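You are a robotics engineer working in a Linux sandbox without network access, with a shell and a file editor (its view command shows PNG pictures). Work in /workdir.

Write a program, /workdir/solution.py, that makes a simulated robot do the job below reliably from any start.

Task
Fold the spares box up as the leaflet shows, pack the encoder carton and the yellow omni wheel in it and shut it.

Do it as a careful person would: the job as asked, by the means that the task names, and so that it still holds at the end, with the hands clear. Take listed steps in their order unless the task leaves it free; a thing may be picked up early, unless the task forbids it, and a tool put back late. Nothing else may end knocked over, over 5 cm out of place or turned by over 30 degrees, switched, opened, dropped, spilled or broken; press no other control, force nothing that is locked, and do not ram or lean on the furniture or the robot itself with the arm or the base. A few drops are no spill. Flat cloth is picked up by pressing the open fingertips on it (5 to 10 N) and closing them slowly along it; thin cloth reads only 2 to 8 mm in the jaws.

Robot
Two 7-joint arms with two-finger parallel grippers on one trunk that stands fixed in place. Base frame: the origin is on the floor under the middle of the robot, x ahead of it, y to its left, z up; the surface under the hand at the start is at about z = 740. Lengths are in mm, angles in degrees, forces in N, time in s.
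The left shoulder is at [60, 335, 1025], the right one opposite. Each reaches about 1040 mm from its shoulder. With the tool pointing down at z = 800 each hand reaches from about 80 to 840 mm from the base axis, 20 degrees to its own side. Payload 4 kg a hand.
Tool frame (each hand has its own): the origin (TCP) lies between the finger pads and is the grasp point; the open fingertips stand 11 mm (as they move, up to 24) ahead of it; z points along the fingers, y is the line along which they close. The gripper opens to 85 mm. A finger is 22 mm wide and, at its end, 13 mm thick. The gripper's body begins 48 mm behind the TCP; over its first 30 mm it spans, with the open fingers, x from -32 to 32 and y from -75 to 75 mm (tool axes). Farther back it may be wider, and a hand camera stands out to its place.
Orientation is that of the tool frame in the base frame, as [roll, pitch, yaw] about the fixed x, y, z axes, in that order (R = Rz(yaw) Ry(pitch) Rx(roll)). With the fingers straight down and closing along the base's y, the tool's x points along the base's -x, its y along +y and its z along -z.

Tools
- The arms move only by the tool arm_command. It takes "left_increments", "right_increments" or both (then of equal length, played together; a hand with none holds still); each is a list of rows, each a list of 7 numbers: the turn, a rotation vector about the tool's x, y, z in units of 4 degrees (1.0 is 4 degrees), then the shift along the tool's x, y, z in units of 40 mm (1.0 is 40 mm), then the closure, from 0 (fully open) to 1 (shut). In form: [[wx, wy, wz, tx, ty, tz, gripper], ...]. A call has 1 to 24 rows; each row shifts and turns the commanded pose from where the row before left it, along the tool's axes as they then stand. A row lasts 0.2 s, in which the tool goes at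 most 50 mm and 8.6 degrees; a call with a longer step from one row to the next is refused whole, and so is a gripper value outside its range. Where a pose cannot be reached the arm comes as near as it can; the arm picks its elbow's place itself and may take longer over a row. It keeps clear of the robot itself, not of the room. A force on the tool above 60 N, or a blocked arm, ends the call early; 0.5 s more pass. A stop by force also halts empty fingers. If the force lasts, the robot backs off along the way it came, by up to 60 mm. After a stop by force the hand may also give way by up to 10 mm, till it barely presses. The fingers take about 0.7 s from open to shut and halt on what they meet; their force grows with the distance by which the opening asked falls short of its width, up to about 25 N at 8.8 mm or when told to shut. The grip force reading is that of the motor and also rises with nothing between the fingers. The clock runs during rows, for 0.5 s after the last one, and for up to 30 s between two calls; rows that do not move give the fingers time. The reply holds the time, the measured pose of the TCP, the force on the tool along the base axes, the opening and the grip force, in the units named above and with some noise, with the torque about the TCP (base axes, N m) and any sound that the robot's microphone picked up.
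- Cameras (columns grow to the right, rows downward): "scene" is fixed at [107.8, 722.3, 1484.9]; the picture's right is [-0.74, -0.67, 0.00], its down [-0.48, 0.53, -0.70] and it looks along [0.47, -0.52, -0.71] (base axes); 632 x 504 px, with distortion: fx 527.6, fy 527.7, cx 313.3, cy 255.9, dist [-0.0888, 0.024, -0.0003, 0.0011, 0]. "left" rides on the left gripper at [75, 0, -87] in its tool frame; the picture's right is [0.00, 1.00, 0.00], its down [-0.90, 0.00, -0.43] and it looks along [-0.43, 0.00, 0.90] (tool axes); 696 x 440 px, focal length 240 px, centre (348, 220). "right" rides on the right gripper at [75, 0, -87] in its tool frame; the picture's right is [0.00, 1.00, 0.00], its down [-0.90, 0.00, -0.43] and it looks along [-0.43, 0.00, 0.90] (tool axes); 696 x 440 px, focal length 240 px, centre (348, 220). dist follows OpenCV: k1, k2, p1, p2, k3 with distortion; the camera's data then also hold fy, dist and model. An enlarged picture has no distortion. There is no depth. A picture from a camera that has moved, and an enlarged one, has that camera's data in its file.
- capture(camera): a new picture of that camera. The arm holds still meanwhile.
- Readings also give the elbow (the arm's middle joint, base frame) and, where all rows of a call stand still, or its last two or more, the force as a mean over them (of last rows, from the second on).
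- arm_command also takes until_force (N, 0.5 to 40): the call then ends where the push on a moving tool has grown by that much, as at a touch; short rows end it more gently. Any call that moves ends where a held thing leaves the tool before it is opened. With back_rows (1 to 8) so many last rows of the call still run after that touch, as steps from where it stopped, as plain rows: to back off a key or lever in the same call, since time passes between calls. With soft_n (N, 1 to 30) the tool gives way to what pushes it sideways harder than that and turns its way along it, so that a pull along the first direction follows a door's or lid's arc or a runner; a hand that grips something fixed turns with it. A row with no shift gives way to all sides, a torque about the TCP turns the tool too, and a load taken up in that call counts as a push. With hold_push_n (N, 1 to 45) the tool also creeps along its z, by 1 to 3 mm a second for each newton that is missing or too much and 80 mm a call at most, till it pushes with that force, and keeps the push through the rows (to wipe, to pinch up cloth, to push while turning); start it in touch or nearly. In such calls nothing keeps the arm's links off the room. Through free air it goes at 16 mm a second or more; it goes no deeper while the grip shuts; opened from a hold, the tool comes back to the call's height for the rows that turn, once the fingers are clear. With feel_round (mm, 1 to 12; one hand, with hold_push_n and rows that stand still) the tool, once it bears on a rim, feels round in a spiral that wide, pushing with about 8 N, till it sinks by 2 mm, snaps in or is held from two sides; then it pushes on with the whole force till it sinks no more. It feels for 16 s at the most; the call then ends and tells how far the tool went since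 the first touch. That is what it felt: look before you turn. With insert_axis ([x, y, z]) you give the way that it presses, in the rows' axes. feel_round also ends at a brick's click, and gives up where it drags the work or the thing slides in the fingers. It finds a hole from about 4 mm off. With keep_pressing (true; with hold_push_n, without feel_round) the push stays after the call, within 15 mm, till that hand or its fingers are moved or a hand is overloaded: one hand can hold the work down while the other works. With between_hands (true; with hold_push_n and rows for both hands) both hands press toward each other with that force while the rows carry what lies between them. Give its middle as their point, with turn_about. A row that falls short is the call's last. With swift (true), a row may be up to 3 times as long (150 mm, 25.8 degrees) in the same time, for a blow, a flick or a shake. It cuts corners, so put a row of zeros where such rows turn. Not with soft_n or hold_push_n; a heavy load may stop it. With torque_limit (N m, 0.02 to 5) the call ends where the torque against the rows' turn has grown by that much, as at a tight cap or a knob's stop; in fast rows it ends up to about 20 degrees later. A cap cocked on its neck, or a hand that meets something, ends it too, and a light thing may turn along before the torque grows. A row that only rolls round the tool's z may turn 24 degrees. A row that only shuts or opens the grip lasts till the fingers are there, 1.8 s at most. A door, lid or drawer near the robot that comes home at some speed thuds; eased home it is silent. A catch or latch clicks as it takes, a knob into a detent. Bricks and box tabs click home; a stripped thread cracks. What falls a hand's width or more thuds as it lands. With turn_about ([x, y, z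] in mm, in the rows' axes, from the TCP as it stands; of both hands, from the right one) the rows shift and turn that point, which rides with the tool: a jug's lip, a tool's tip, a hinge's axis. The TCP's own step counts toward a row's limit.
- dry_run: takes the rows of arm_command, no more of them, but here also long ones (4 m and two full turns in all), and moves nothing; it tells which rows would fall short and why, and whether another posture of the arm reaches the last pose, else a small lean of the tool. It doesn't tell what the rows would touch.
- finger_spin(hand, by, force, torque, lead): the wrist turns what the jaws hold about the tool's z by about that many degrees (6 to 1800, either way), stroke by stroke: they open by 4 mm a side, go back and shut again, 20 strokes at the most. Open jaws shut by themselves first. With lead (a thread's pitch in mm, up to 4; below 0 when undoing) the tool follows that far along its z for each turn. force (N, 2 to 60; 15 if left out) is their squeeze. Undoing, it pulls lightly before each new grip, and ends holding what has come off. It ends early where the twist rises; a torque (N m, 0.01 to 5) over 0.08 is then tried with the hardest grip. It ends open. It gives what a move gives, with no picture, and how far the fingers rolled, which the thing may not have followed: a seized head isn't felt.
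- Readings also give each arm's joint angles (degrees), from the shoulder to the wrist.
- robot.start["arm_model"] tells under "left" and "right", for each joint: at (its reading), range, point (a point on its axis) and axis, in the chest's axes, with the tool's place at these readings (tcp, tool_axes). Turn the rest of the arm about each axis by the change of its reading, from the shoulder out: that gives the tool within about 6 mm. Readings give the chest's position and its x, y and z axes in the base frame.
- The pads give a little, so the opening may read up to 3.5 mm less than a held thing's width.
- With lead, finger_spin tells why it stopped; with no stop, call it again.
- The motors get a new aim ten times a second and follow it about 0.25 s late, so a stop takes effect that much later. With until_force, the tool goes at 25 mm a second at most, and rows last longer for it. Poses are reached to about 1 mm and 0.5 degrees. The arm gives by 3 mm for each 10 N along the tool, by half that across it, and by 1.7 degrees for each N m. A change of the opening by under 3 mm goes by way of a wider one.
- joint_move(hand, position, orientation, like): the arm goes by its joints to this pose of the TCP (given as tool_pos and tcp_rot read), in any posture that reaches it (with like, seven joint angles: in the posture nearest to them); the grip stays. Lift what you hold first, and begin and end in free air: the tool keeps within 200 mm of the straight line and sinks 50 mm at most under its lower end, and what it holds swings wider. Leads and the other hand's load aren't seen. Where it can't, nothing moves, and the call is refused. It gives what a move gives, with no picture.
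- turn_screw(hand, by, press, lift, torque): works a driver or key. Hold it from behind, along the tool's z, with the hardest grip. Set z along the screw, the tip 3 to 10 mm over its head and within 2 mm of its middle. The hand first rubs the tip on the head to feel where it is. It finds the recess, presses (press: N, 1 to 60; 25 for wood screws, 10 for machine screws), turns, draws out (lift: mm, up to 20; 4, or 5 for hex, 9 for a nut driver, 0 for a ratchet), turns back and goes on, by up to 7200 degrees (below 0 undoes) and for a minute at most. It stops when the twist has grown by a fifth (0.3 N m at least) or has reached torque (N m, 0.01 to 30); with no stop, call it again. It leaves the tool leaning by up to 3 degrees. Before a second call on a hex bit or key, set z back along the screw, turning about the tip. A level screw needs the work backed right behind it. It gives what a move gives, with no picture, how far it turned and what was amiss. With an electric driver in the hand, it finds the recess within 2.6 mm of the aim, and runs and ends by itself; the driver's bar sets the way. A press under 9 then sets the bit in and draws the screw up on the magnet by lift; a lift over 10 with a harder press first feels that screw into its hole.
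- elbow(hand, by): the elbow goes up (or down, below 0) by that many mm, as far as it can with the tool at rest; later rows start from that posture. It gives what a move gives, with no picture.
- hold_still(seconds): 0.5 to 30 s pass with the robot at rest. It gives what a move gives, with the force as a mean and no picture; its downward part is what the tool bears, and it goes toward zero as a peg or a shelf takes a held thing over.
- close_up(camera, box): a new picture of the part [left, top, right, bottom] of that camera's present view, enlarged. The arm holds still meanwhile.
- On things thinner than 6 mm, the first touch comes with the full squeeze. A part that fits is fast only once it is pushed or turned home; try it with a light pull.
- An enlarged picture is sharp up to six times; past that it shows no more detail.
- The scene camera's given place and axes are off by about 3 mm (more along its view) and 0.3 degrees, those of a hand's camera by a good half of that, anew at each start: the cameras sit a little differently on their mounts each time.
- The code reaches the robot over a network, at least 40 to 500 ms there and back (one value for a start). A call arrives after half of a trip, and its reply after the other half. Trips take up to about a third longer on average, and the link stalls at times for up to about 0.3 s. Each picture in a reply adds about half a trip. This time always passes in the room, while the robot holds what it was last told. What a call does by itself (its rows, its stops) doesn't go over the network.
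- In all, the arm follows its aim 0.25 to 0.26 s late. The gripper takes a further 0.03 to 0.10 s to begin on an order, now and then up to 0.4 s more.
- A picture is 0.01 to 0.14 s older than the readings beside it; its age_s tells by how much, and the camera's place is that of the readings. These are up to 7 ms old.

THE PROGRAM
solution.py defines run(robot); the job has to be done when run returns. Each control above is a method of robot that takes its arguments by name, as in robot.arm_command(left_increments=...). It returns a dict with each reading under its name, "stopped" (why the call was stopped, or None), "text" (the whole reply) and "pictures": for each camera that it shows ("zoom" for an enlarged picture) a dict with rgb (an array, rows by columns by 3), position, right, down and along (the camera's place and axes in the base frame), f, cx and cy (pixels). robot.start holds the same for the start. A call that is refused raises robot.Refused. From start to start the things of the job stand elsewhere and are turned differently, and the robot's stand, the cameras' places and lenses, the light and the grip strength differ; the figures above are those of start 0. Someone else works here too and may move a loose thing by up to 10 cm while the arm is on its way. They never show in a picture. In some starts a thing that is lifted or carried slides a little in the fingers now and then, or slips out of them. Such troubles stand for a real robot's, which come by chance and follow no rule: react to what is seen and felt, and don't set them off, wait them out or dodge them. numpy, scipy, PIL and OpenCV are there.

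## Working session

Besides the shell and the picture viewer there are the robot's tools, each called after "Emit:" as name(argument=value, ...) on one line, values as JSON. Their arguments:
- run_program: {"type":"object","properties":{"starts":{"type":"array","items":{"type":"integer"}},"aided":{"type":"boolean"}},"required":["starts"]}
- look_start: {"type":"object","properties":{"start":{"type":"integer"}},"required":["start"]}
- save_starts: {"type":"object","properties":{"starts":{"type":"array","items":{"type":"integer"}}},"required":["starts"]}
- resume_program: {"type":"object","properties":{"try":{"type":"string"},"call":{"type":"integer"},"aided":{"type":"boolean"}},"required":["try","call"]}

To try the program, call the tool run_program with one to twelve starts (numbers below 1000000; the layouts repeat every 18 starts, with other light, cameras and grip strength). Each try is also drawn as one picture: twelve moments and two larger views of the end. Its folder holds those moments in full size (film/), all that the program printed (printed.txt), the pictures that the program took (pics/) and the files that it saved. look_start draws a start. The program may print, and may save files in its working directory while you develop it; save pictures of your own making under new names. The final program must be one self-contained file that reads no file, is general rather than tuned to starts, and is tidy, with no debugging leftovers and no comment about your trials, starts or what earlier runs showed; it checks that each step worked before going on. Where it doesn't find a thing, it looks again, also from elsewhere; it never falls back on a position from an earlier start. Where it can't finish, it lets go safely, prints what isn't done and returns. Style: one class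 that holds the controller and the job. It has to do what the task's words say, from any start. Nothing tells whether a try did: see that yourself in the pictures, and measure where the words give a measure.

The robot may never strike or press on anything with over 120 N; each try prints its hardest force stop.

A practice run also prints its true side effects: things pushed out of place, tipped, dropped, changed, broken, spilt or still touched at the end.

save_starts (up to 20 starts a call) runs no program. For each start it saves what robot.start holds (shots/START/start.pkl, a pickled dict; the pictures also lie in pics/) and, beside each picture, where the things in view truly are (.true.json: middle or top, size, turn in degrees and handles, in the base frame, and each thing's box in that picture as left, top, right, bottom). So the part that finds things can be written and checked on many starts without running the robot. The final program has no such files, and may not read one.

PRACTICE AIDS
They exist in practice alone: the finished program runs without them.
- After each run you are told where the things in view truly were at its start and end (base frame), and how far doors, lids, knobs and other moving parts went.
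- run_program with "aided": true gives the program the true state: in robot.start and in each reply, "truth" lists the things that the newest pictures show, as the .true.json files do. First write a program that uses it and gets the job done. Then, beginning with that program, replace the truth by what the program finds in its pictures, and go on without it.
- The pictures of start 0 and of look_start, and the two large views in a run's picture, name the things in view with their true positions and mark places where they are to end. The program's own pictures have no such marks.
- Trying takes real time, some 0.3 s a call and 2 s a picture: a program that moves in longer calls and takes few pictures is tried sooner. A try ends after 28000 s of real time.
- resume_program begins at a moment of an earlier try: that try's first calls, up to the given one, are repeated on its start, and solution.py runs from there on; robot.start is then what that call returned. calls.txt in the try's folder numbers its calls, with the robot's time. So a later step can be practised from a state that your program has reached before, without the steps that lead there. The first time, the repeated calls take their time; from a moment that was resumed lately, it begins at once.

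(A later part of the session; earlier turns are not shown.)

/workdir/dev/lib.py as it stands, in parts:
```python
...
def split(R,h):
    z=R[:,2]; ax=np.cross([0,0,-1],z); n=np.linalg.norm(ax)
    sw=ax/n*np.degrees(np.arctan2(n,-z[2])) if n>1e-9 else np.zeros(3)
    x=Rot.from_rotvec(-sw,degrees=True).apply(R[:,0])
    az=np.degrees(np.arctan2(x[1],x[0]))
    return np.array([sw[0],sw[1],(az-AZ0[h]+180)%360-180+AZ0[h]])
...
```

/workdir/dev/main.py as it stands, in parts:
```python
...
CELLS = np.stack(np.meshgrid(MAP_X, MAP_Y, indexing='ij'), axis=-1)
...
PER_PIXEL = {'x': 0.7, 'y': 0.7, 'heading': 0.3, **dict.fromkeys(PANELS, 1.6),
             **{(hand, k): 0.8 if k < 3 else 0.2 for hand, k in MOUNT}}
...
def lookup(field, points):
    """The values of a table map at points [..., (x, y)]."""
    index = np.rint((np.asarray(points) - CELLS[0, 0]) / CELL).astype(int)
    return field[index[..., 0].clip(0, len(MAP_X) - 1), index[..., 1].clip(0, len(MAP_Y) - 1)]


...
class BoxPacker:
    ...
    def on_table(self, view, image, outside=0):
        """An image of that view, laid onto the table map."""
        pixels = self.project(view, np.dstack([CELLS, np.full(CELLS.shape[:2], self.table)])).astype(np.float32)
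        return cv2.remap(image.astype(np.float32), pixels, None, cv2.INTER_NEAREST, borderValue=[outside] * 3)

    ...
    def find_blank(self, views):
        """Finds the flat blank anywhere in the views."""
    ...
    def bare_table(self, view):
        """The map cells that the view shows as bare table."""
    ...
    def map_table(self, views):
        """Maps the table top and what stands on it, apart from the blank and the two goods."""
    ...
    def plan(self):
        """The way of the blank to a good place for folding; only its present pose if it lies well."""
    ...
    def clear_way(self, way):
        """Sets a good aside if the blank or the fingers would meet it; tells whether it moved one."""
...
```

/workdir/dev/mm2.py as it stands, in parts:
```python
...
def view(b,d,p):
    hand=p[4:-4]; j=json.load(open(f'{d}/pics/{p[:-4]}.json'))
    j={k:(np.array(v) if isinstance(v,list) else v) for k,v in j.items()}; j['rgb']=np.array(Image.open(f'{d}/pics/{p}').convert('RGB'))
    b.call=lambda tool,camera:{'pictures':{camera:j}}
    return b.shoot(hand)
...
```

```bash
cd /workdir; sed -n 860,1303p dev/main.py
```

```text
        """Pushes both sides upright, so that the front ears lie low enough for the front wall."""
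        hand = self.front_hand
        self.hold_tray()
        for su in (1, -1):
            way = [(120, 80), (120, 28), (100, 28), (94, 28), (90, 28), (90, 28), (90, 28), (96, 28), (110, 30),
                   (110, 90)]
            self.move(hand, [self.pose((su * u, -15, z), -90, (8 * su, 0)) for u, z in way], 30)
            self.state['side', su] = 88
        self.look(hand, 0, -125)
        return min(self.state['side', 1], self.state['side', -1]) > 82

    @staticmethod
    def inner_wall_point(front, roll, r):
        """(v, z) on the inner wall's outer face, r from its hinge; `roll` is its angle to the front wall."""
        along = 47 * cs(front) + 7 * cs(front + 0.62 * roll) + r * cs(front + roll) + 1.5 * cs(front + roll - 90)
        return (-56.5, CARD / 2) + along * (-1, 1)

    def look_at_front(self):
        """The curled wall hides much of the outline, so a small shift of the box in this view is not believed."""
        before = self.box_pose()
        self.look(self.front_hand, 70, -30, poses=[dict(front=front, top=0.6 * roll, inner=0.4 * roll)
                                                   for front in range(0, 91, 15) for roll in range(0, 181, 30)])
        if moved(before, self.box_pose()) < 12:
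            self.state.update(zip(POSE, before))

    def fork(self, v, z, width=44, lean=0):
        """The front hand with the tip of its outer finger at (v, z), the other finger toward the box."""
        return self.pose((0, v, z), 0, (0, -lean), width, -90)

    def crease_front(self):
        """Curls the inner wall up, grips it and raises the front wall by it; both spring half way back."""
        hand, point, fork = self.front_hand, self.inner_wall_point, self.fork
        self.hold_tray()
        # the edge rises so steeply that the front wall lifts too; then the crease next to that wall gives way first
        lift = [(85, 1.5), (85, 4.5), (86, 9), (86, 15), (85, 23), (82, 32), (77, 41), (73, 45), (69, 47)]
        if self.state['top'] + self.state['inner'] > 10:
            self.move(hand, [fork(-168, z, lean=12) for z in (120, 3)])
        elif not self.break_crease(hand, 'top', (0, -56.5), 100, 0, lift, [(77, 43), (87, 36), (96, 25)], 20):
            self.look_at_front()
            return False
        under_edge = [(-158, 2), (-151, 3)] + [point(front, roll, 46) + (3.4, -15) for front, roll in
                                               ((1, 30), (2, 40), (3, 50), (3, 61), (3, 72))]
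        self.move(hand, [fork(v, z, lean=12) for v, z in under_edge]
                  + [fork(*point(2, 82, 34), lean=8), fork(*point(2, 88, 12), 30), STAY], 10)
        self.move(hand, [fork(*point(2, 88, 12), width) for width in (20, 10, 0)] + [STAY] * 2)

        def gripping(front, lean, squash=0):
            """The inner wall leans that far toward the box; `squash` pushes it toward the front wall's hinge."""
            v, z = point(front, 90 + lean - front, 12) + (1.5 + squash, 0)
            return fork(v, z, 0, -lean)

        self.move(hand, [gripping(5, lean, lean / 4) for lean in range(5, 31, 5)] + [STAY] * 3)
        self.move(hand, [gripping(5, 30, 3)] + [gripping(front, 30) for front in range(12, 69, 8)] + [STAY] * 2, 10)
        self.move(hand, [(None, None, 12), (None, None, 24)] + [fork(*point(front, 60, 12), 30, 10 - 0.6 * front)
                                                                for front in (56, 42, 28)] + [fork(-112, 110, 30)], 20)
        self.look_at_front()
        return self.state['front'] > 18

    def close_front(self):
        """One finger backs the front wall while the other rolls the inner wall down against it."""
        hand, fork = self.front_hand, self.fork
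        self.move(hand, [fork(-150, 110, 38, 30), fork(-150, 39, 38, 45), fork(-115, 39, 38, 45)])
        self.move(hand, [fork(-61, 39, 38, 45), STAY], 10)
        self.move(hand, [fork(-61, 39, 38, lean) for lean in range(40, -1, -5)] + [STAY] * 2)
        self.move(hand, [fork(-61, 21, 38)] + [STAY] * 2, 5)
        self.move(hand, [fork(-60, 5, 35)] + [STAY] * 2, 5)
        for _ in range(3):
            # the fingers rise as they close, or their friction would wedge the tabs on the floor
            self.move(hand, [fork(-59.5, z, width) for z, width in ((4.5, 32), (6, 28), (8, 24), (11, 20), (14, 14))]
                      + [STAY] * 3)
            closed = self.readings[hand + '_width'] < 23
            if closed:
                break
            self.move(hand, [fork(-59.5, z, 35) for z in (14, 14, 4.5)])
        if closed:
            # where the grip alone is too weak for the last bit, the arm pulls too
            for pull in (0, 5, 10, 15, 19):
                self.move(hand, [fork(-56.5 - pull, 15, 0), STAY, STAY])
                if self.readings[hand + '_width'] < 10.5:
                    break
            self.move(hand, [fork(-58, 15, 5), STAY])
            self.move(hand, [STAY] * 8, hold_push_n=40)
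            self.take_aim(hand)
        self.move(hand, [(None, None, 30 if closed else 50), STAY, STAY, self.raised(hand, 125)[:2] + (None,)], 30)
        self.take_aim(hand)
        return closed

    def lock_front(self):
        """Closes the double wall and presses on it till both tabs click into their slots."""
        hand = self.front_hand
        self.hold_tray()
        if self.clicks < 2 and self.close_front() and self.clicks < 2:
            self.move(hand, [self.pose((0, -51, z), 0) for z in (80, 80, 56)])
            for z in range(50, 31, -3):
                if self.clicks < 2:
                    self.move(hand, [self.pose((0, -51, z), 0), STAY, STAY])
        if self.clicks < 2:
            self.look_at_front()
            return False
        self.state.update(LOCKED)
        self.bent = [name for name in self.bent if name not in LOCKED]
        self.look(hand, 70, -30)
        return True

    def fold_wing(self, su):
        name = ('wing', su)
        self.hold(self.front_hand, -15 * su, 111)
        top, dwell = 166 + 3 * self.attempt, 16 - 6 * su + 10 * self.attempt
        self.fold_panel(self.lid_hand, name, (77 * su, 172), 39, 90, top, dwell)
        self.look(self.lid_hand, 0, 265, [name])
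        return self.state[name] > 89

    def fold_flap(self):
        """The flap is creased only so far that it stays springy: that is what keeps the lid shut."""
        self.hold(self.front_hand, 0, 115, lean=35)
        self.fold_panel(self.lid_hand, 'flap', (0, 206.5), 38.5, 0, 98 + 6 * self.attempt, 0)
        self.look(self.lid_hand, 60, 290, ['flap'])
        return self.state['flap'] > 38

    @staticmethod
    def lid_point(back, lid, r, flap=None):
        """(v, z) on the outer face of the lid, or of its flap, r from that panel's hinge."""
        point, angle = (56.5, CARD / 2) + 47 * cs(back), back + lid
        if flap is not None:
            point, angle = point + 103 * cs(angle), angle + flap
        return point + r * cs(angle) + CARD / 2 * cs(angle - 90)

    def behind_lid(self, v, z):
        return self.pose((0, v, z), 90, (0, 32), x=-11)

    def round_back(self, r, angle):
        return self.behind_lid(*(56.5, CARD / 2) + r * cs(angle))

    def raise_back(self):
        hand = self.lid_hand
        self.hold(self.front_hand, 0, 22, push=15, lean=35)

        def under_flap(angle, flap):
            return self.behind_lid(*self.lid_point(angle, 0.87 * angle, 20, flap))

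        self.move(hand, [self.behind_lid(255, self.clear_z), self.behind_lid(255, 60), self.behind_lid(245, 17)])
        self.move(hand, [under_flap(angle, 58) for angle in (0, 4, 10, 17, 24, 32)] + [STAY] * 4, 20)
        self.move(hand, [under_flap(angle, 52) for angle in (22, 12, 4)]
                  + [self.behind_lid(240, 45), self.round_back(165, 6)], 25)
        self.move(hand, [self.round_back(145, 7), self.round_back(138, 12)]
                  + [self.round_back(134, angle) for angle in (20, 30, 40, 50, 60, 70, 80, 87)] + [STAY] * 4, 20)
        self.move(hand, [self.round_back(135, angle) for angle in (75, 62, 50, 33)]
                  + [self.round_back(175, 30), self.behind_lid(220, 160)], 25)
        self.clear_z = 175
        self.state.update(back=36, lid=1)
        self.let_go()
        self.look(self.front_hand, 0, -40, ['back', 'lid'], z=0)
        return self.state['back'] + self.state['lid'] > 25

    # --------------------------------------------------------------- packing

    def search(self, name, hand):
        """Looks for a good from above its last place, then over the whole table."""
        self.rise(hand, 260)
        views = [self.shoot(hand)] if name in self.goods else []
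        if not views or self.find_good(views[0], name) is None:
            views = self.survey()
            self.move_both({hand: [self.upright(450, k * 400, 330, k * 90)] for hand, k in SIDE.items()})
        if not self.locate(views, name):
            raise Trouble(f'the {name} is not to be seen')

    def grip_azimuth(self, name, hand):
        good = self.goods[name]
        if name == CARTON:
            return SIDE[hand] * 40 + wrap(good[2] - SIDE[hand] * 40, 180)
        azimuths = SIDE[hand] * np.arange(-45, 121, 15)
        fingers = good[:2] + np.array([-55, 55])[:, None, None] * cs(azimuths + 90).T
        space = np.minimum(lookup(self.room, fingers).min(0), 35)
        return azimuths[(space - abs(azimuths - SIDE[hand] * 90) / 10).argmax()]

    def pick(self, name, hand):
        """Grips a good and lifts it a little; returns the grip's azimuth."""
        self.rise(hand)
        for _ in range(8):
            x, y = self.goods[name][:2]
            azimuth = self.grip_azimuth(name, hand)
            self.move(hand, [self.upright(x, y, z, azimuth) for z in (self.clear_z - 20, 55)])
            found = self.find_good(self.shoot(hand), name)
            if found is None:
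                self.search(name, hand)
                continue
            self.goods[name] = found
            if np.linalg.norm(found[:2] - (x, y)) > 15:
                continue
            if name == CARTON:
                azimuth += wrap(found[2] - azimuth, 180)
            size = GOODS[name][1]
            position, axes, _ = self.upright(*found[:2], 4, azimuth, size)
            self.move(hand, [(position + (0, 0, 22), axes, min(size + 30, OPEN))], 15)
            if not self.move(hand, [(position, axes, None)], until_force=6)['stopped']:
                self.move(hand, [(position, axes, 0)] + [STAY] * 4)
                self.carrying = True
                try:
                    self.move(hand, [(position + (0, 0, 15), axes, 0), STAY], 10)
                    if self.readings[hand + '_width'] > 12:
                        return azimuth
                except Trouble:
                    pass
            self.release(hand, OPEN)
        raise Trouble(f'the {name} cannot be picked up')

    def release(self, hand, width):
        self.carrying = False
        self.move(hand, [(None, None, width), STAY, STAY])
        self.move(hand, [self.raised(hand, self.aim[hand][0][2] - self.table + 25)], 15)
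        self.rise(hand)

    def carry(self, name, hand, way, down):
        """Carries the gripped good along a way and sets it down; tells whether it stayed in the fingers."""
        grip = self.readings[hand + '_width']
        try:
            self.move(hand, way, 25)
            if self.readings[hand + '_width'] > 12:
                self.move(hand, [down], until_force=4)
                self.release(hand, min(grip + 6, OPEN))
                return True
        except Trouble:
            pass
        self.release(hand, OPEN)
        self.goods[name][:2] = self.aim[hand][0][:2]
        return False

    def set_aside(self, name, hand, spot):
        self.stand_aside(self.other(hand))
        azimuth = self.pick(name, hand)
        x, y = self.goods[name][:2]
        line = np.linspace((x, y), spot, 20)
        z = 20 if lookup(self.room, line).min() > 45 and (self.goods_gaps(line) < 40).sum() == 1 else 65
        size = GOODS[name][1]
        way = [self.upright(*xy, height, azimuth, size)[:2] + (0,) for xy, height in
               (((x, y), z), (spot, z), (spot, 14), (spot, 4))]
        self.carry(name, hand, way[:-1], way[-1])
        self.search(name, hand)

    def in_tray(self, name):
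        u, v = self.in_box(self.goods[name][:2])
        return abs(u) < 62 and abs(v - 2) < 32

    def look_inside(self, hand, name):
        found = self.find_good(self.look(hand, 0, 40 * self.outward(hand), z=0), name, CARD)
        if found is None:
            self.search(name, hand)
        else:
            self.goods[name] = found

    def pack(self, name, u):
        """Brings a good into the tray at (u, 2)."""
        if name not in self.goods:
            self.search(name, self.front_hand)
        hand = 'left' if self.goods[name][1] > self.state['y'] else 'right'
        if self.in_tray(name):
            hand = self.front_hand
        self.stand_aside(self.other(hand))
        self.pick(name, hand)
        size, over = GOODS[name][1], 150 if hand == self.lid_hand else 70
        way = [self.pose((u, 2, z), 90 * self.outward(hand), width=size)[:2] + (0,) for z in (over, 58, 20, 6.5)]
        self.carry(name, hand, [self.raised(hand, over + tip_ahead(size))] + way[:-1], way[-1])
        self.look_inside(hand, name)
        return self.in_tray(name)

    def carton_beyond(self, u):
        """Whether the carton lies in the tray, along the sides and with its middle beyond u."""
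        return (CARTON in self.goods and self.in_tray(CARTON) and self.in_box(self.goods[CARTON][:2])[0] > u
                and abs(wrap(self.goods[CARTON][2] - self.state['heading'], 180)) < 30)

    def push_carton_aside(self):
        """Slides the carton to the far side, a finger behind it and one outside the wall, to leave room."""
        hand = min(SIDE, key=lambda hand: np.linalg.norm(self.in_box(self.aim[hand][0][:2])))
        v = np.clip(self.in_box(self.goods[CARTON][:2])[1], -12, 16)

        def astride(u, z, width=OPEN):
            return self.pose((u, v, z), 90 * self.outward(hand), width=width, pad=0)

        self.move(hand, [self.raised(hand, self.clear_z), astride(92, 160), astride(92, 30), astride(82.5, 30)])
        pushed = not self.move(hand, [astride(82.5, 13)], until_force=4)['stopped']
        if pushed:
            self.move(hand, [astride(83.5, 13, width) for width in (80, 75, 70, 65, 60, 56, 56, 56)])
        width = 64 if pushed else OPEN
        self.move(hand, [astride(87, 15 if pushed else 30, width), STAY, astride(88, 70, width)], 20)
        self.look_inside(hand, CARTON)

    def place_carton(self):
        """Sets the carton down where a finger can get behind it, then slides it aside."""
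        if not self.carton_beyond(18 + 8 * (self.attempt % 2)):
            self.pack(CARTON, 24)
        if self.carton_beyond(18):
            self.push_carton_aside()
        return self.carton_beyond(44)

    # -------------------------------------------------------------- shutting

    def in_front(self, v, z, lean=25):
        return self.pose((0, v, z), -90, (0, -lean), x=-11)

    def shifted(self, pose, v, z, wider=0):
        return pose[0] + self.box_frame()[1] @ (0, v, z), pose[1], min(pose[2] + wider, OPEN)

    def steadying(self):
        """The way of the front hand to the front wall, where it keeps the box from sliding."""
        return [self.in_front(-70, 46, 38), self.in_front(-58.5, 44, 38)]

    def lower_lid(self, most_force):
        """One hand lowers the lid while the other steadies the box and then tucks the flap in."""
        hand, helper, point, in_front = self.lid_hand, self.front_hand, self.lid_point, self.in_front

        def on_flap(lid, flap):
            return in_front(*point(90, lid, 28, flap))

        def on_lid(lid, camera=90):
            return self.pose((0, *point(90, lid, 80) + 11 * abs(cs(lid + 32)[0]) * cs(lid) - (2, 0)), camera, (0, 32))

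        def spreading(width, lean, r):
            return self.pose((0, *point(90, 58, r)), 0, (0, lean), width, -90)

        def spanning(lid, z=38):
            """One finger on the lid and the other behind the back wall."""
            span = (58.3, z) - point(90, lid, 72)
            return self.pose((0, 58.3, z), 0, (0, np.degrees(np.arctan2(-span[1], span[0]))), np.hypot(*span), 90)

        def together(way, helper_way):
            self.move_both({hand: way + [STAY] * 2, helper: helper_way + [STAY] * 2}, 20)
            if np.linalg.norm(self.force(hand)) > most_force:
                raise Trouble('the lid meets something')

        self.move_both({hand: [self.raised(hand, self.clear_z), self.behind_lid(220, 160)],
                        helper: [self.raised(helper, self.clear_z), in_front(-80, 120, 38)]})
        if self.state['lid'] < 20:
            self.move_both({hand: [self.round_back(175, 30), self.round_back(135, 30)], helper: self.steadying()}, 30)
            together([self.round_back(135, angle) for angle in (42, 55, 65, 75, 85, 92)], [])
            together([on_lid(lid) for lid in (12, 25, 35, 45, 52, 58)], [])
            together([on_lid(58, camera=0)] + [spreading(width, 29, 76) for width in (10, 25, 40, 55, 70, OPEN)]
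                     + [spreading(OPEN, 36, 72), spanning(58)], [])
        else:
            self.move_both({hand: [self.shifted(spanning(58), 120, z) for z in (100, 0)], helper: self.steadying()})
            together([spanning(58)], [])
        if self.state['lid'] < 72:
            together([], [in_front(-85, 50, 38), in_front(-92, 95, 30), in_front(-75, 112), in_front(-50, 112)])
            together([], [on_flap(58, 50), on_flap(58, 60), on_flap(59, 70)])
            together([spanning(lid) for lid in (59, 61, 62, 63)],
                     [on_flap(60, 81), on_flap(61, 92), on_flap(62, 105), on_flap(63, 120)])
            together([spanning(lid) for lid in (66, 70, 74)],
                     [in_front(-36, 62), in_front(-38, 58), in_front(-40, 56.5)])
            together([spanning(78, 36), spanning(85, 33)], [in_front(-48, 58), in_front(-65, 62)])
        together([spanning(85, 33), spanning(90, 31)] + [STAY] * 8, [])
        self.move(hand, [self.shifted(self.aim[hand], v, z, 6) for v, z in ((4, 15), (30, 110))], 10)

    def ease_lid_back(self):
        """Lets the lid spring open again while the front hand keeps the box from being pushed away by it."""
        hand, helper = self.lid_hand, self.front_hand
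        if self.pad_tip(helper, 0)[2] > 55:
            self.move(helper, [self.shifted(self.aim[helper], -45, 0), *self.steadying()], 15)
        self.move(hand, [self.shifted(self.aim[hand], 150, 15)], 15)

    def shut(self):
        """Shuts the lid, then feels how high its front edge stands and looks that no inside shows."""
        hand = self.front_hand
        try:
            self.lower_lid(10 + 8 * self.attempt)
        except Trouble:
            self.ease_lid_back()
        self.move(hand, [self.in_front(-100, 130)], 20)
        self.stand_aside(self.lid_hand)
        self.move(hand, [self.raised(hand, self.clear_z), self.pose((0, -60, 160), -90, width=OPEN)])
        view = self.shoot(hand)
        origin, axes = self.box_frame()
        opening = np.array(list(product(range(-65, 66, 5), range(-40, 46, 5), [50]))) @ axes.T + origin
        columns, rows = self.project(view, opening).astype(int).T
        if np.mean(view['brown'][rows, columns]) > 0.2:
            self.measure(view, poses=[dict(back=back, lid=lid, flap=60)
                                      for back, lid in product(range(40, 91, 10), range(0, 61, 10))])
            return False
        self.move(hand, [self.pose((0, -30, z), -90) for z in (150, 125)])
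        self.move(hand, [self.pose((0, -30, z), -90) for z in (65, 47)], 30, until_force=1.5)
        height = self.pad_tip(hand, 0)[2]
        self.rise(hand)
        self.state['lid'] = 90 - np.degrees(np.arctan((height - 50) / 86))
        return height < 55

    # --------------------------------------------------------------- the job

    def fold_sides(self):
        for su in (-1, 1):
            self.repeat(self.fold_side, su, tries=4)

    def fold_ears(self):
        for sv, su in product((-1, 1), (1, -1)):
            self.repeat(self.fold_ear, su, sv)

    def fold_front(self):
        self.repeat(self.square_sides)
        self.repeat(self.crease_front, tries=4)
        self.repeat(self.lock_front, tries=4)

    def fold_lid(self):
        for su in (1, -1):
            self.repeat(self.fold_wing, su, tries=4)
        self.repeat(self.fold_flap, tries=4)

    def fold_back(self):
        self.repeat(self.raise_back)

    def pack_carton(self):
        self.repeat(self.place_carton, tries=6)

    def pack_wheel(self):
        self.repeat(self.pack, WHEEL, -21, tries=5)

    def shut_box(self):
        self.repeat(self.shut)

    def steps(self):
        return [('laying the blank out', self.lay_out), ('folding the sides up', self.fold_sides),
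                ('folding the ears in', self.fold_ears), ('locking the front wall', self.fold_front),
                ('folding the wings and the flap', self.fold_lid), ('raising the back wall', self.fold_back),
                ('packing the carton', self.pack_carton), ('packing the wheel', self.pack_wheel),
                ('shutting the box', self.shut_box)]

    def finish(self):
        """Lets go of everything and takes both hands away."""
        self.carrying = False
        self.draw_back()
        for hand in (*SIDE, *SIDE):
            with suppress(Trouble, self.robot.Refused):
                self.stand_aside(hand)

    def run(self):
        steps = self.steps()
        try:
            while steps:
                steps[0][1]()
                steps.pop(0)
            print('The box is folded, packed and shut.')
        except (Trouble, self.robot.Refused) as trouble:
            print(f'Stopped: {trouble}. Not done: {", ".join(name for name, _ in steps)}.')
        self.finish()


def run(robot):
    BoxPacker(robot).run()
```

```bash
cd /workdir; cat dev/hook.py; cat dev/mm2.py; cat dev/ed.py; ls runs/063_start43 runs/063_start43/pics; cat runs/063_start43/forces.txt | head -40; cat runs/063_start43/printed.txt | tail -30
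```

```text
# ---- development hook ----
import pickle, base64, zlib, time as _time, traceback as _tb
np.set_printoptions(precision=1, suppress=True, linewidth=200)
LOG=open('log.txt','w')
def log(*a): print(*a,file=LOG,flush=True)
def short(n): return n if isinstance(n,str) else n[0][0].upper()+''.join('+-'[k<0] for k in n[1:])
def caller(): return next(f.name for f in _tb.extract_stack()[::-1] if f.name not in ('caller','call','move','move_both','together','<listcomp>'))
class Dev(BoxPacker):
    def __init__(s,robot):
        s.cam0={k:v for k,v in robot.start['pictures'].get('scene',{}).items() if k!='rgb'}; s.T={}; s.n=0; s.keep(robot.start); super().__init__(robot)
    def keep(s,r):
        for t in r.get('truth') or []:
            o=s.T.get(t['name'])
            if o and not any(k in t['name'] for k in ('spares','encoder','omni')) and np.abs(np.subtract(o['centre'],t['centre'])).max()>1.5: log('TROUBLE moved',t['name'],o['t'],s.n,o['centre'],t['centre'])
            s.T[t['name'].replace('spares box ','')]=dict(t,t=s.n)
    def call(s,tool,**k):
        r=super().call(tool,**k); s.n+=1; s.keep(r)
        extra=[l[:150] for l in r['text'].split('\n') if l and not l.startswith(('left_','right_','time','chest','left joints','right joints','stops so far','picture'))]
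        if extra and tool!='capture' and not ('left the tool' in extra[0] and not s.carrying): log('   !!',s.n,r['time'],extra)
        if tool=='arm_command':
            f={h[0]:r.get(h+'_mean force',r[h+'_wrist_force']) for h in SIDE if h+'_increments' in k}
            print(s.n,r['time'],caller(),*[f"{h} {np.round(s.box_frame()[1].T@v,1)}" for h,v in f.items()],*[r[h+'_width'] for h in SIDE if h[0] in f],*[f"hold {r[h+'_wrist_force'][2]:.0f}" for h in SIDE if s.held and s.held[0]==h],file=FLOG,flush=True)
            fn=caller()
            if fn in TRACE:
                h=[h for h in SIDE if h+'_increments' in k][0]
                for c in TRACE_CAMS:
                    c={'own':h,'other':s.other(h)}.get(c,c)
                    if c=='zoom':
                        p=s.scene_px(s.box_frame()[0]+(0,0,30)); q=s.robot.close_up(camera='scene',box=[int(x) for x in (*(p-(70,55)),*(p+(70,55)))])
                    else: q=s.robot.capture(camera=c)
                    s.n+=1; s.keep(q)
                b=s.T['spares box']; e=s.in_box(np.array(b['centre'][:2],float))
                log('  ',s.n,fn,'F',np.round(s.box_frame()[1].T@f[h[0]],0),'w',r[h+'_width'],'tip',s.pad_tip(h,90),'box',e,' '.join(f"{short(n)}={s.true(n)['now']:.0f}" for n in TRACE[fn] if s.true(n) and s.true(n)['t']>s.n-len(TRACE_CAMS)))
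        return r
    def move_both(s,ways,*a,**k):
        r=super().move_both(ways,*a,**k)
        for h in ways:
            p,R=s.measured(h); a=s.aim[h]
            print(s.n,h,caller(),int(ways[h][-1] is STAY),*np.round(p-a[0],2),*np.round(Rotation.from_matrix(R@a[1].T).as_rotvec(degrees=True),2),round(float(np.linalg.norm(r[h+'_wrist_force'])),1),file=ELOG,flush=True)
        return r
    def take_aim(s,h,width=None):
        if h in s.aim: print(s.n,h,'SYNC',0,*np.round(s.measured(h)[0]-s.aim[h][0],2),0,0,0,0,file=ELOG,flush=True)
        super().take_aim(h,width)
    def shoot(s,h):
        v=super().shoot(h); p,R=s.measured(h); a=s.aim[h]
        print(s.n,h,'SHOT',0,*np.round(p-a[0],2),*np.round(Rotation.from_matrix(R@a[1].T).as_rotvec(degrees=True),2),0,file=ELOG,flush=True); return v
    def scene_px(s,p):
        c=s.cam0; q=np.array([c['right'],c['down'],c['along']])@(p-c['position']); return q[:2]/q[2]*c['f']+(c['cx'],c['cy'])
    def true(s,n):
        lr=lambda su:'right' if su*s.flip>0 else 'left'
        k={'front':'front wall','top':'wall top','inner':'inner wall','back':'back wall','lid':'lid','flap':'lid flap'}.get(n) or \
          {'side':'%s side','wing':'%s lid wing','ear':'%s '+('back' if n[-1]>0 else 'front')+' ear'}[n[0]]%lr(n[1])
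        return s.T.get(k)
    def report(s,tag,names=()):
        out=f"{s.n} {s.readings['time']:.0f}s {tag} {s.box_pose()}"
        b=s.T.get('spares box')
        if b: out+=f" err {np.array([s.state['x']-b['centre'][0],s.state['y']-b['centre'][1],wrap(s.state['heading']-90-b['yaw'])])}"+('' if b['t']==s.n else '?')
        for n in s.bent:
            t=s.true(n); d=t and t['t']==s.n
            if n in names or (d and n[0]!='ear' and abs(t['now']-s.state[n])>7): out+=f" {short(n)}={s.state[n]:.0f}"+(f"/{t['now']:.0f}" if d else '')
        log(out)
    def measure(s,view,panels=(),poses=()):
        try: super().measure(view,panels,poses)
        finally: s.report(f'look {s.mismatch(view):.2f}',[*panels,*(poses[0] if poses else ())]); s.dump(view)
    def shut(s):
        r=super().shut(); log(s.n,'shut',r,round(s.state['lid']),{n:s.true(n) and s.true(n)['now'] for n in ('back','lid','flap')}); return r
    def dump(s,view):
        d=s.render(view,s.state,(0,0,696,440),1); im=view['rgb'][...,::-1].copy()
        im[cv2.morphologyEx(d,cv2.MORPH_GRADIENT,np.ones((2,2)))>0]=(255,0,0); cv2.imwrite(f'fit{s.n:03d}.png',im)
        pickle.dump({k:v for k,v in vars(s).items() if k in('state','flip','bent','table_colour','table')},open(f'state{s.n:03d}.pkl','wb'))
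    def find_flat(s,h): super().find_flat(h); s.report('flat')
    def calibrate(s): super().calibrate(); s.report('cal'); log('   ',np.array([s.state[k] for k in MOUNT]))
    def plan(s): w=super().plan(); log(s.n,'plan',w[0],w[len(w)//2],w[-1],f'{s.spot_cost(w[-1]):.1f}'); return w
    def find_good(s,view,name,z=0):
        f=super().find_good(view,name,z); t=s.T.get(name) or s.T.get('yellow '+name)
        if view['position'][2]<1100: log(s.n,name,f,t and (t['centre'],t['yaw']),f is not None and s.in_box(f[:2]))
        return f
    def repeat(s,step,*a,**k):
        def st(*a):
            if s.attempt: log('RETRY',step.__name__,a,s.attempt)
            try: return step(*a)
            except Trouble as t: log('TROUBLE',s.n,step.__name__,t); raise
        super().repeat(st,*a,**k)
    def steps(s):
        def wrapped(k,f):
            def g():
                log(f'== step {k} {f.__name__} from call {s.n}')
                pickle.dump({a:v for a,v in vars(s).items() if a not in('robot','readings')},open(f'step{k}.pkl','wb')); f()
            return g
        return [(n,wrapped(k,f)) for k,(n,f) in enumerate(super().steps())][FIRST:LAST]
ELOG=open('errors.txt','w'); FLOG=open('forces.txt','w')
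FIRST,LAST,SAVED=0,9,None
TRACE={}; TRACE_CAMS=['own']
def run(robot):
    d=Dev(robot)
    if SAVED and robot.start['time']>0:
        c=[pickle.loads(zlib.decompress(base64.b64decode(x))) for x in SAVED]
        vars(d).update(min(c,key=lambda v:sum(np.linalg.norm(v['aim'][h][0]-robot.start[h+'_tool_pos']) for h in SIDE)))
    elif SAVED: globals()['FIRST']=0
    d.run(); log('cpu',_time.process_time())
import sys,glob,pickle,json,re,os
exec(open('dev/main.py').read())
from PIL import Image
def view(b,d,p):
    hand=p[4:-4]; j=json.load(open(f'{d}/pics/{p[:-4]}.json'))
    j={k:(np.array(v) if isinstance(v,list) else v) for k,v in j.items()}; j['rgb']=np.array(Image.open(f'{d}/pics/{p}').convert('RGB'))
    b.call=lambda tool,camera:{'pictures':{camera:j}}
    return b.shoot(hand)
if __name__=='__main__':
  for d in sys.argv[1:]:
    pics=sorted(f for f in os.listdir(d+'/pics') if f.endswith('.png') and 'scene' not in f and not f.startswith('000'))
    b=BoxPacker.__new__(BoxPacker); b.table=740.;b.table_colour={};b.flip=1;b.state=dict.fromkeys(PER_PIXEL,0.0)
    vs=[view(b,d,p) for p in pics[:4]]
    r=b.find_blank(vs); print(d,r,[round(float(b.mismatch(v)),2) for v in vs],flush=True)
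def edit(pairs,f='dev/main.py'):
    s=open(f).read()
    for a,b in pairs:
        if isinstance(a,tuple):
            i=s.index(a[0]); j=s.index(a[1],i); s=s[:i]+b+s[j:]
        else:
            assert s.count(a)==1,(s.count(a),a); s=s.replace(a,b)
    open(f,'w').write(s)
runs/063_start43:
calls.txt
errors.txt
film
film.png
forces.txt
log.txt
pics
printed.txt
solution.py
step0.pkl

runs/063_start43/pics:
000_left.json
000_left.png
000_right.json
000_right.png
000_scene.json
000_scene.png
008_left.json
008_left.png
009_right.json
009_right.png
011_left.json
011_left.png
013_right.json
013_right.png
017_right.json
017_right.png
031_right.json
031_right.png
034_left.json
034_left.png
035_right.json
035_right.png
038_left.json
038_left.png
039_right.json
039_right.png
1 1.3 lay_out l [ 0.1 -0.7  0. ] r [0.5 0.2 0.1] 85.3 85.2
4 19.0 survey l [-0.1  0.1  1. ] r [0.2 1.  0.9] 85.3 85.2
5 19.9 survey l [-1.   0.  -0.4] r [0.9 0.4 0.7] 85.3 85.2
8 23.0 survey l [ 0.4 -0.1 -0.8] r [-0.1 -1.   0.1] 85.3 85.2
11 32.5 stand_aside l [-0.2 -0.6  0.5] 85.3
12 34.8 pick r [ 0.5  0.6 -0.4] 85.2
14 36.2 pick r [ 0.8 -1.2  0.2] 85.2
15 37.9 pick r [-0.4 -0.   0.1] 85.2
16 40.1 pick r [ 0.  -0.   0.2] 56.0
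17 41.4 pick r [ 0.   0.1 -0.7] 56.0
18 44.7 carry r [ 0.1 -0.7 -0.7] 56.0
19 45.8 carry r [ 0.3  0.2 -0.5] 56.0
20 47.3 release r [ 0.2 -0.1  0.1] 62.4
21 48.4 release r [-0.1 -1.1  0.6] 62.4
22 49.6 rise r [ 0.3 -0.2 -0.4] 62.4
23 51.2 rise r [0.5 0.2 0.5] 62.4
25 52.9 survey l [ 0.8  0.4 -0.4] r [0.7 0.1 0.1] 85.3 62.4
26 54.6 survey l [-0.6  0.7 -0.2] r [-0.4 -0.4 -0.7] 85.3 85.0
29 57.5 survey l [0.  0.5 0. ] r [-0.4 -0.7 -1. ] 85.3 85.0
32 60.5 search l [-0.4  0.7  0. ] r [-0.   0.9  0. ] 85.3 85.0
33 62.0 stand_aside l [0.  0.5 0.4] 85.3
34 63.6 stand_aside r [ 0.2  0.9 -0.6] 85.0
35 64.6 stand_aside l [0.4 0.4 0.9] 85.3
36 65.6 stand_aside r [ 0.3 -0.2  0.2] 85.0
Stopped: the omni wheel is not to be seen. Not done: laying the blank out, folding the sides up, folding the ears in, locking the front wall, folding the wings and the flap, raising the back wall, packing the carton, packing the wheel, shutting the box.
```

View /workdir/runs/063_start43/film.png

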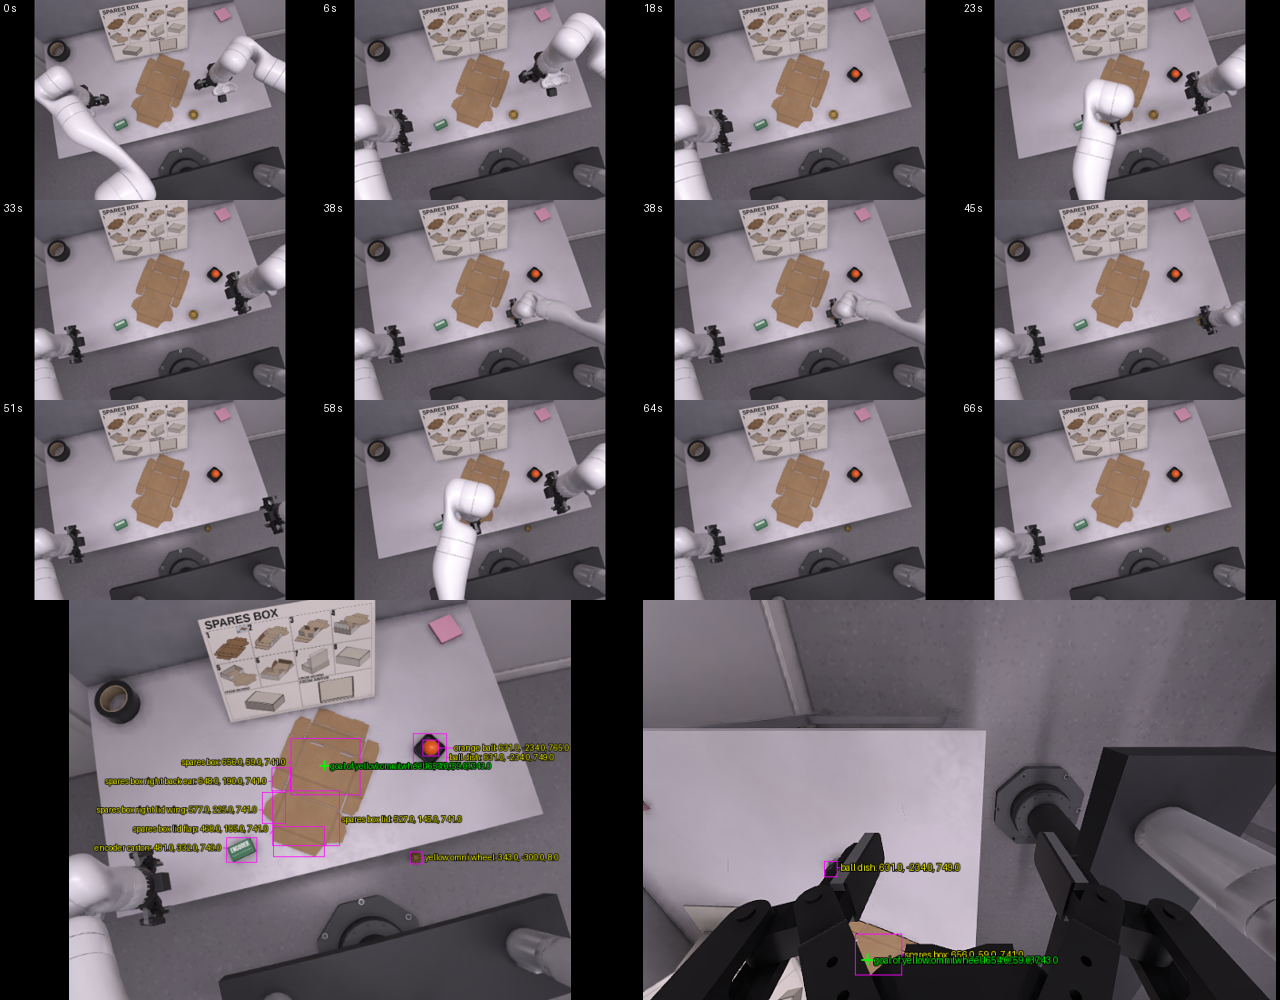

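```bash
cd /workdir; cat > dev/mapview.py <<'E'
import sys
sys.argv,args=sys.argv[:1],sys.argv[1:]
exec(open('dev/mm2.py').read().split("if __name__")[0])
def load(d):
    pics=sorted(f for f in os.listdir(d+'/pics') if f.endswith('.png') and 'scene' not in f and not f.startswith('000'))
    b=BoxPacker.__new__(BoxPacker); b.table=740.;b.table_colour={};b.flip=1;b.state=dict.fromkeys(PER_PIXEL,0.0); b.goods={}
    vs=[view(b,d,p) for p in pics[:4]]
    b.find_blank(vs); b.map_table(vs); return b,vs
def draw(b,vs):
    rgb=np.zeros((*CELLS.shape[:2],3)); best=np.full(CELLS.shape[:2],1e9)
    for v in vs:
        im=b.on_table(v,v['rgb'],-1); dist=np.linalg.norm(CELLS-v['position'][:2],axis=-1); ok=(im[...,0]>=0)&(dist<best)&(b.on_table(v,v['usable'])>=0)
        rgb[ok]=im[ok]; best[ok]=dist[ok]
    bare=np.any([b.bare_table(v) for v in vs],axis=0)
    o=rgb.copy(); o[bare]=0.6*o[bare]+(0,100,0)
    o[(b.on_top>0)&(b.on_top<=5)]=(255,0,0); o[(b.room>0)&(b.room<=5)]=(0,0,255)
    return np.concatenate([rgb[::-1,::-1],o[::-1,::-1]],1).astype(np.uint8)
if __name__=='__main__':
    out=[]
    for d in args:
        b,vs=load(d); out.append(draw(b,vs))
        spots=[]
        b.set_aside=lambda n,h,s:(spots.append((n,h,s)),b.goods[n].__setitem__(slice(0,2),s))
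        w=b.plan()
        while b.clear_way(w) and len(spots)<4: w=b.plan()
        print(d,[(n,h,s,float(lookup(b.on_top,s)),float(lookup(b.room,s))) for n,h,s in spots],flush=True)
    im=np.concatenate(out,0); Image.fromarray(im).resize((im.shape[1]*2,im.shape[0]*2),0).save('tmp/map.png')
E
python3 dev/mapview.py runs/063_start43
```

```text
runs/063_start43 [('omni wheel', 'right', array([ 345., -300.]), 220.0, 141.4213562373095)]
```

View /workdir/tmp/map.png

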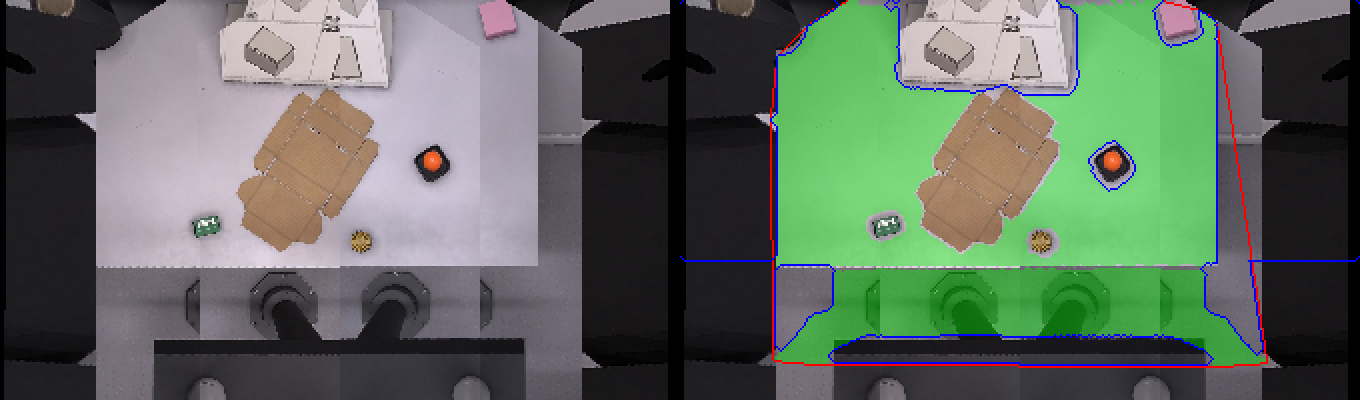

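```bash
cd /workdir; python3 - <<'E'
from PIL import Image
ims=[Image.open(f'runs/063_start43/pics/{n}.png') for n in ('008_left','009_right','011_left','013_right')]
o=Image.new('RGB',(1392,880))
for i,m in enumerate(ims): o.paste(m,(i%2*696,i//2*440))
o.save('tmp/a.png')
E
ls shots | head -50; ls runs | grep -c .; for d in runs/06*; do ls $d/pics 2>/dev/null | wc -l; done | tr '\n' ' '; df -h . | tail -1; nproc
```

```text
0
1
10
11
12
13
14
15
16
17
2
3
4
5
6
7
8
9
137
102 86 80 76 78 80 76 104 74 52 52 50 52 52 50 50 54 50 138 100 88 84 88 26 88 86 84 80 /dev/vda        252G  3.0G   79G   4% /
2
```

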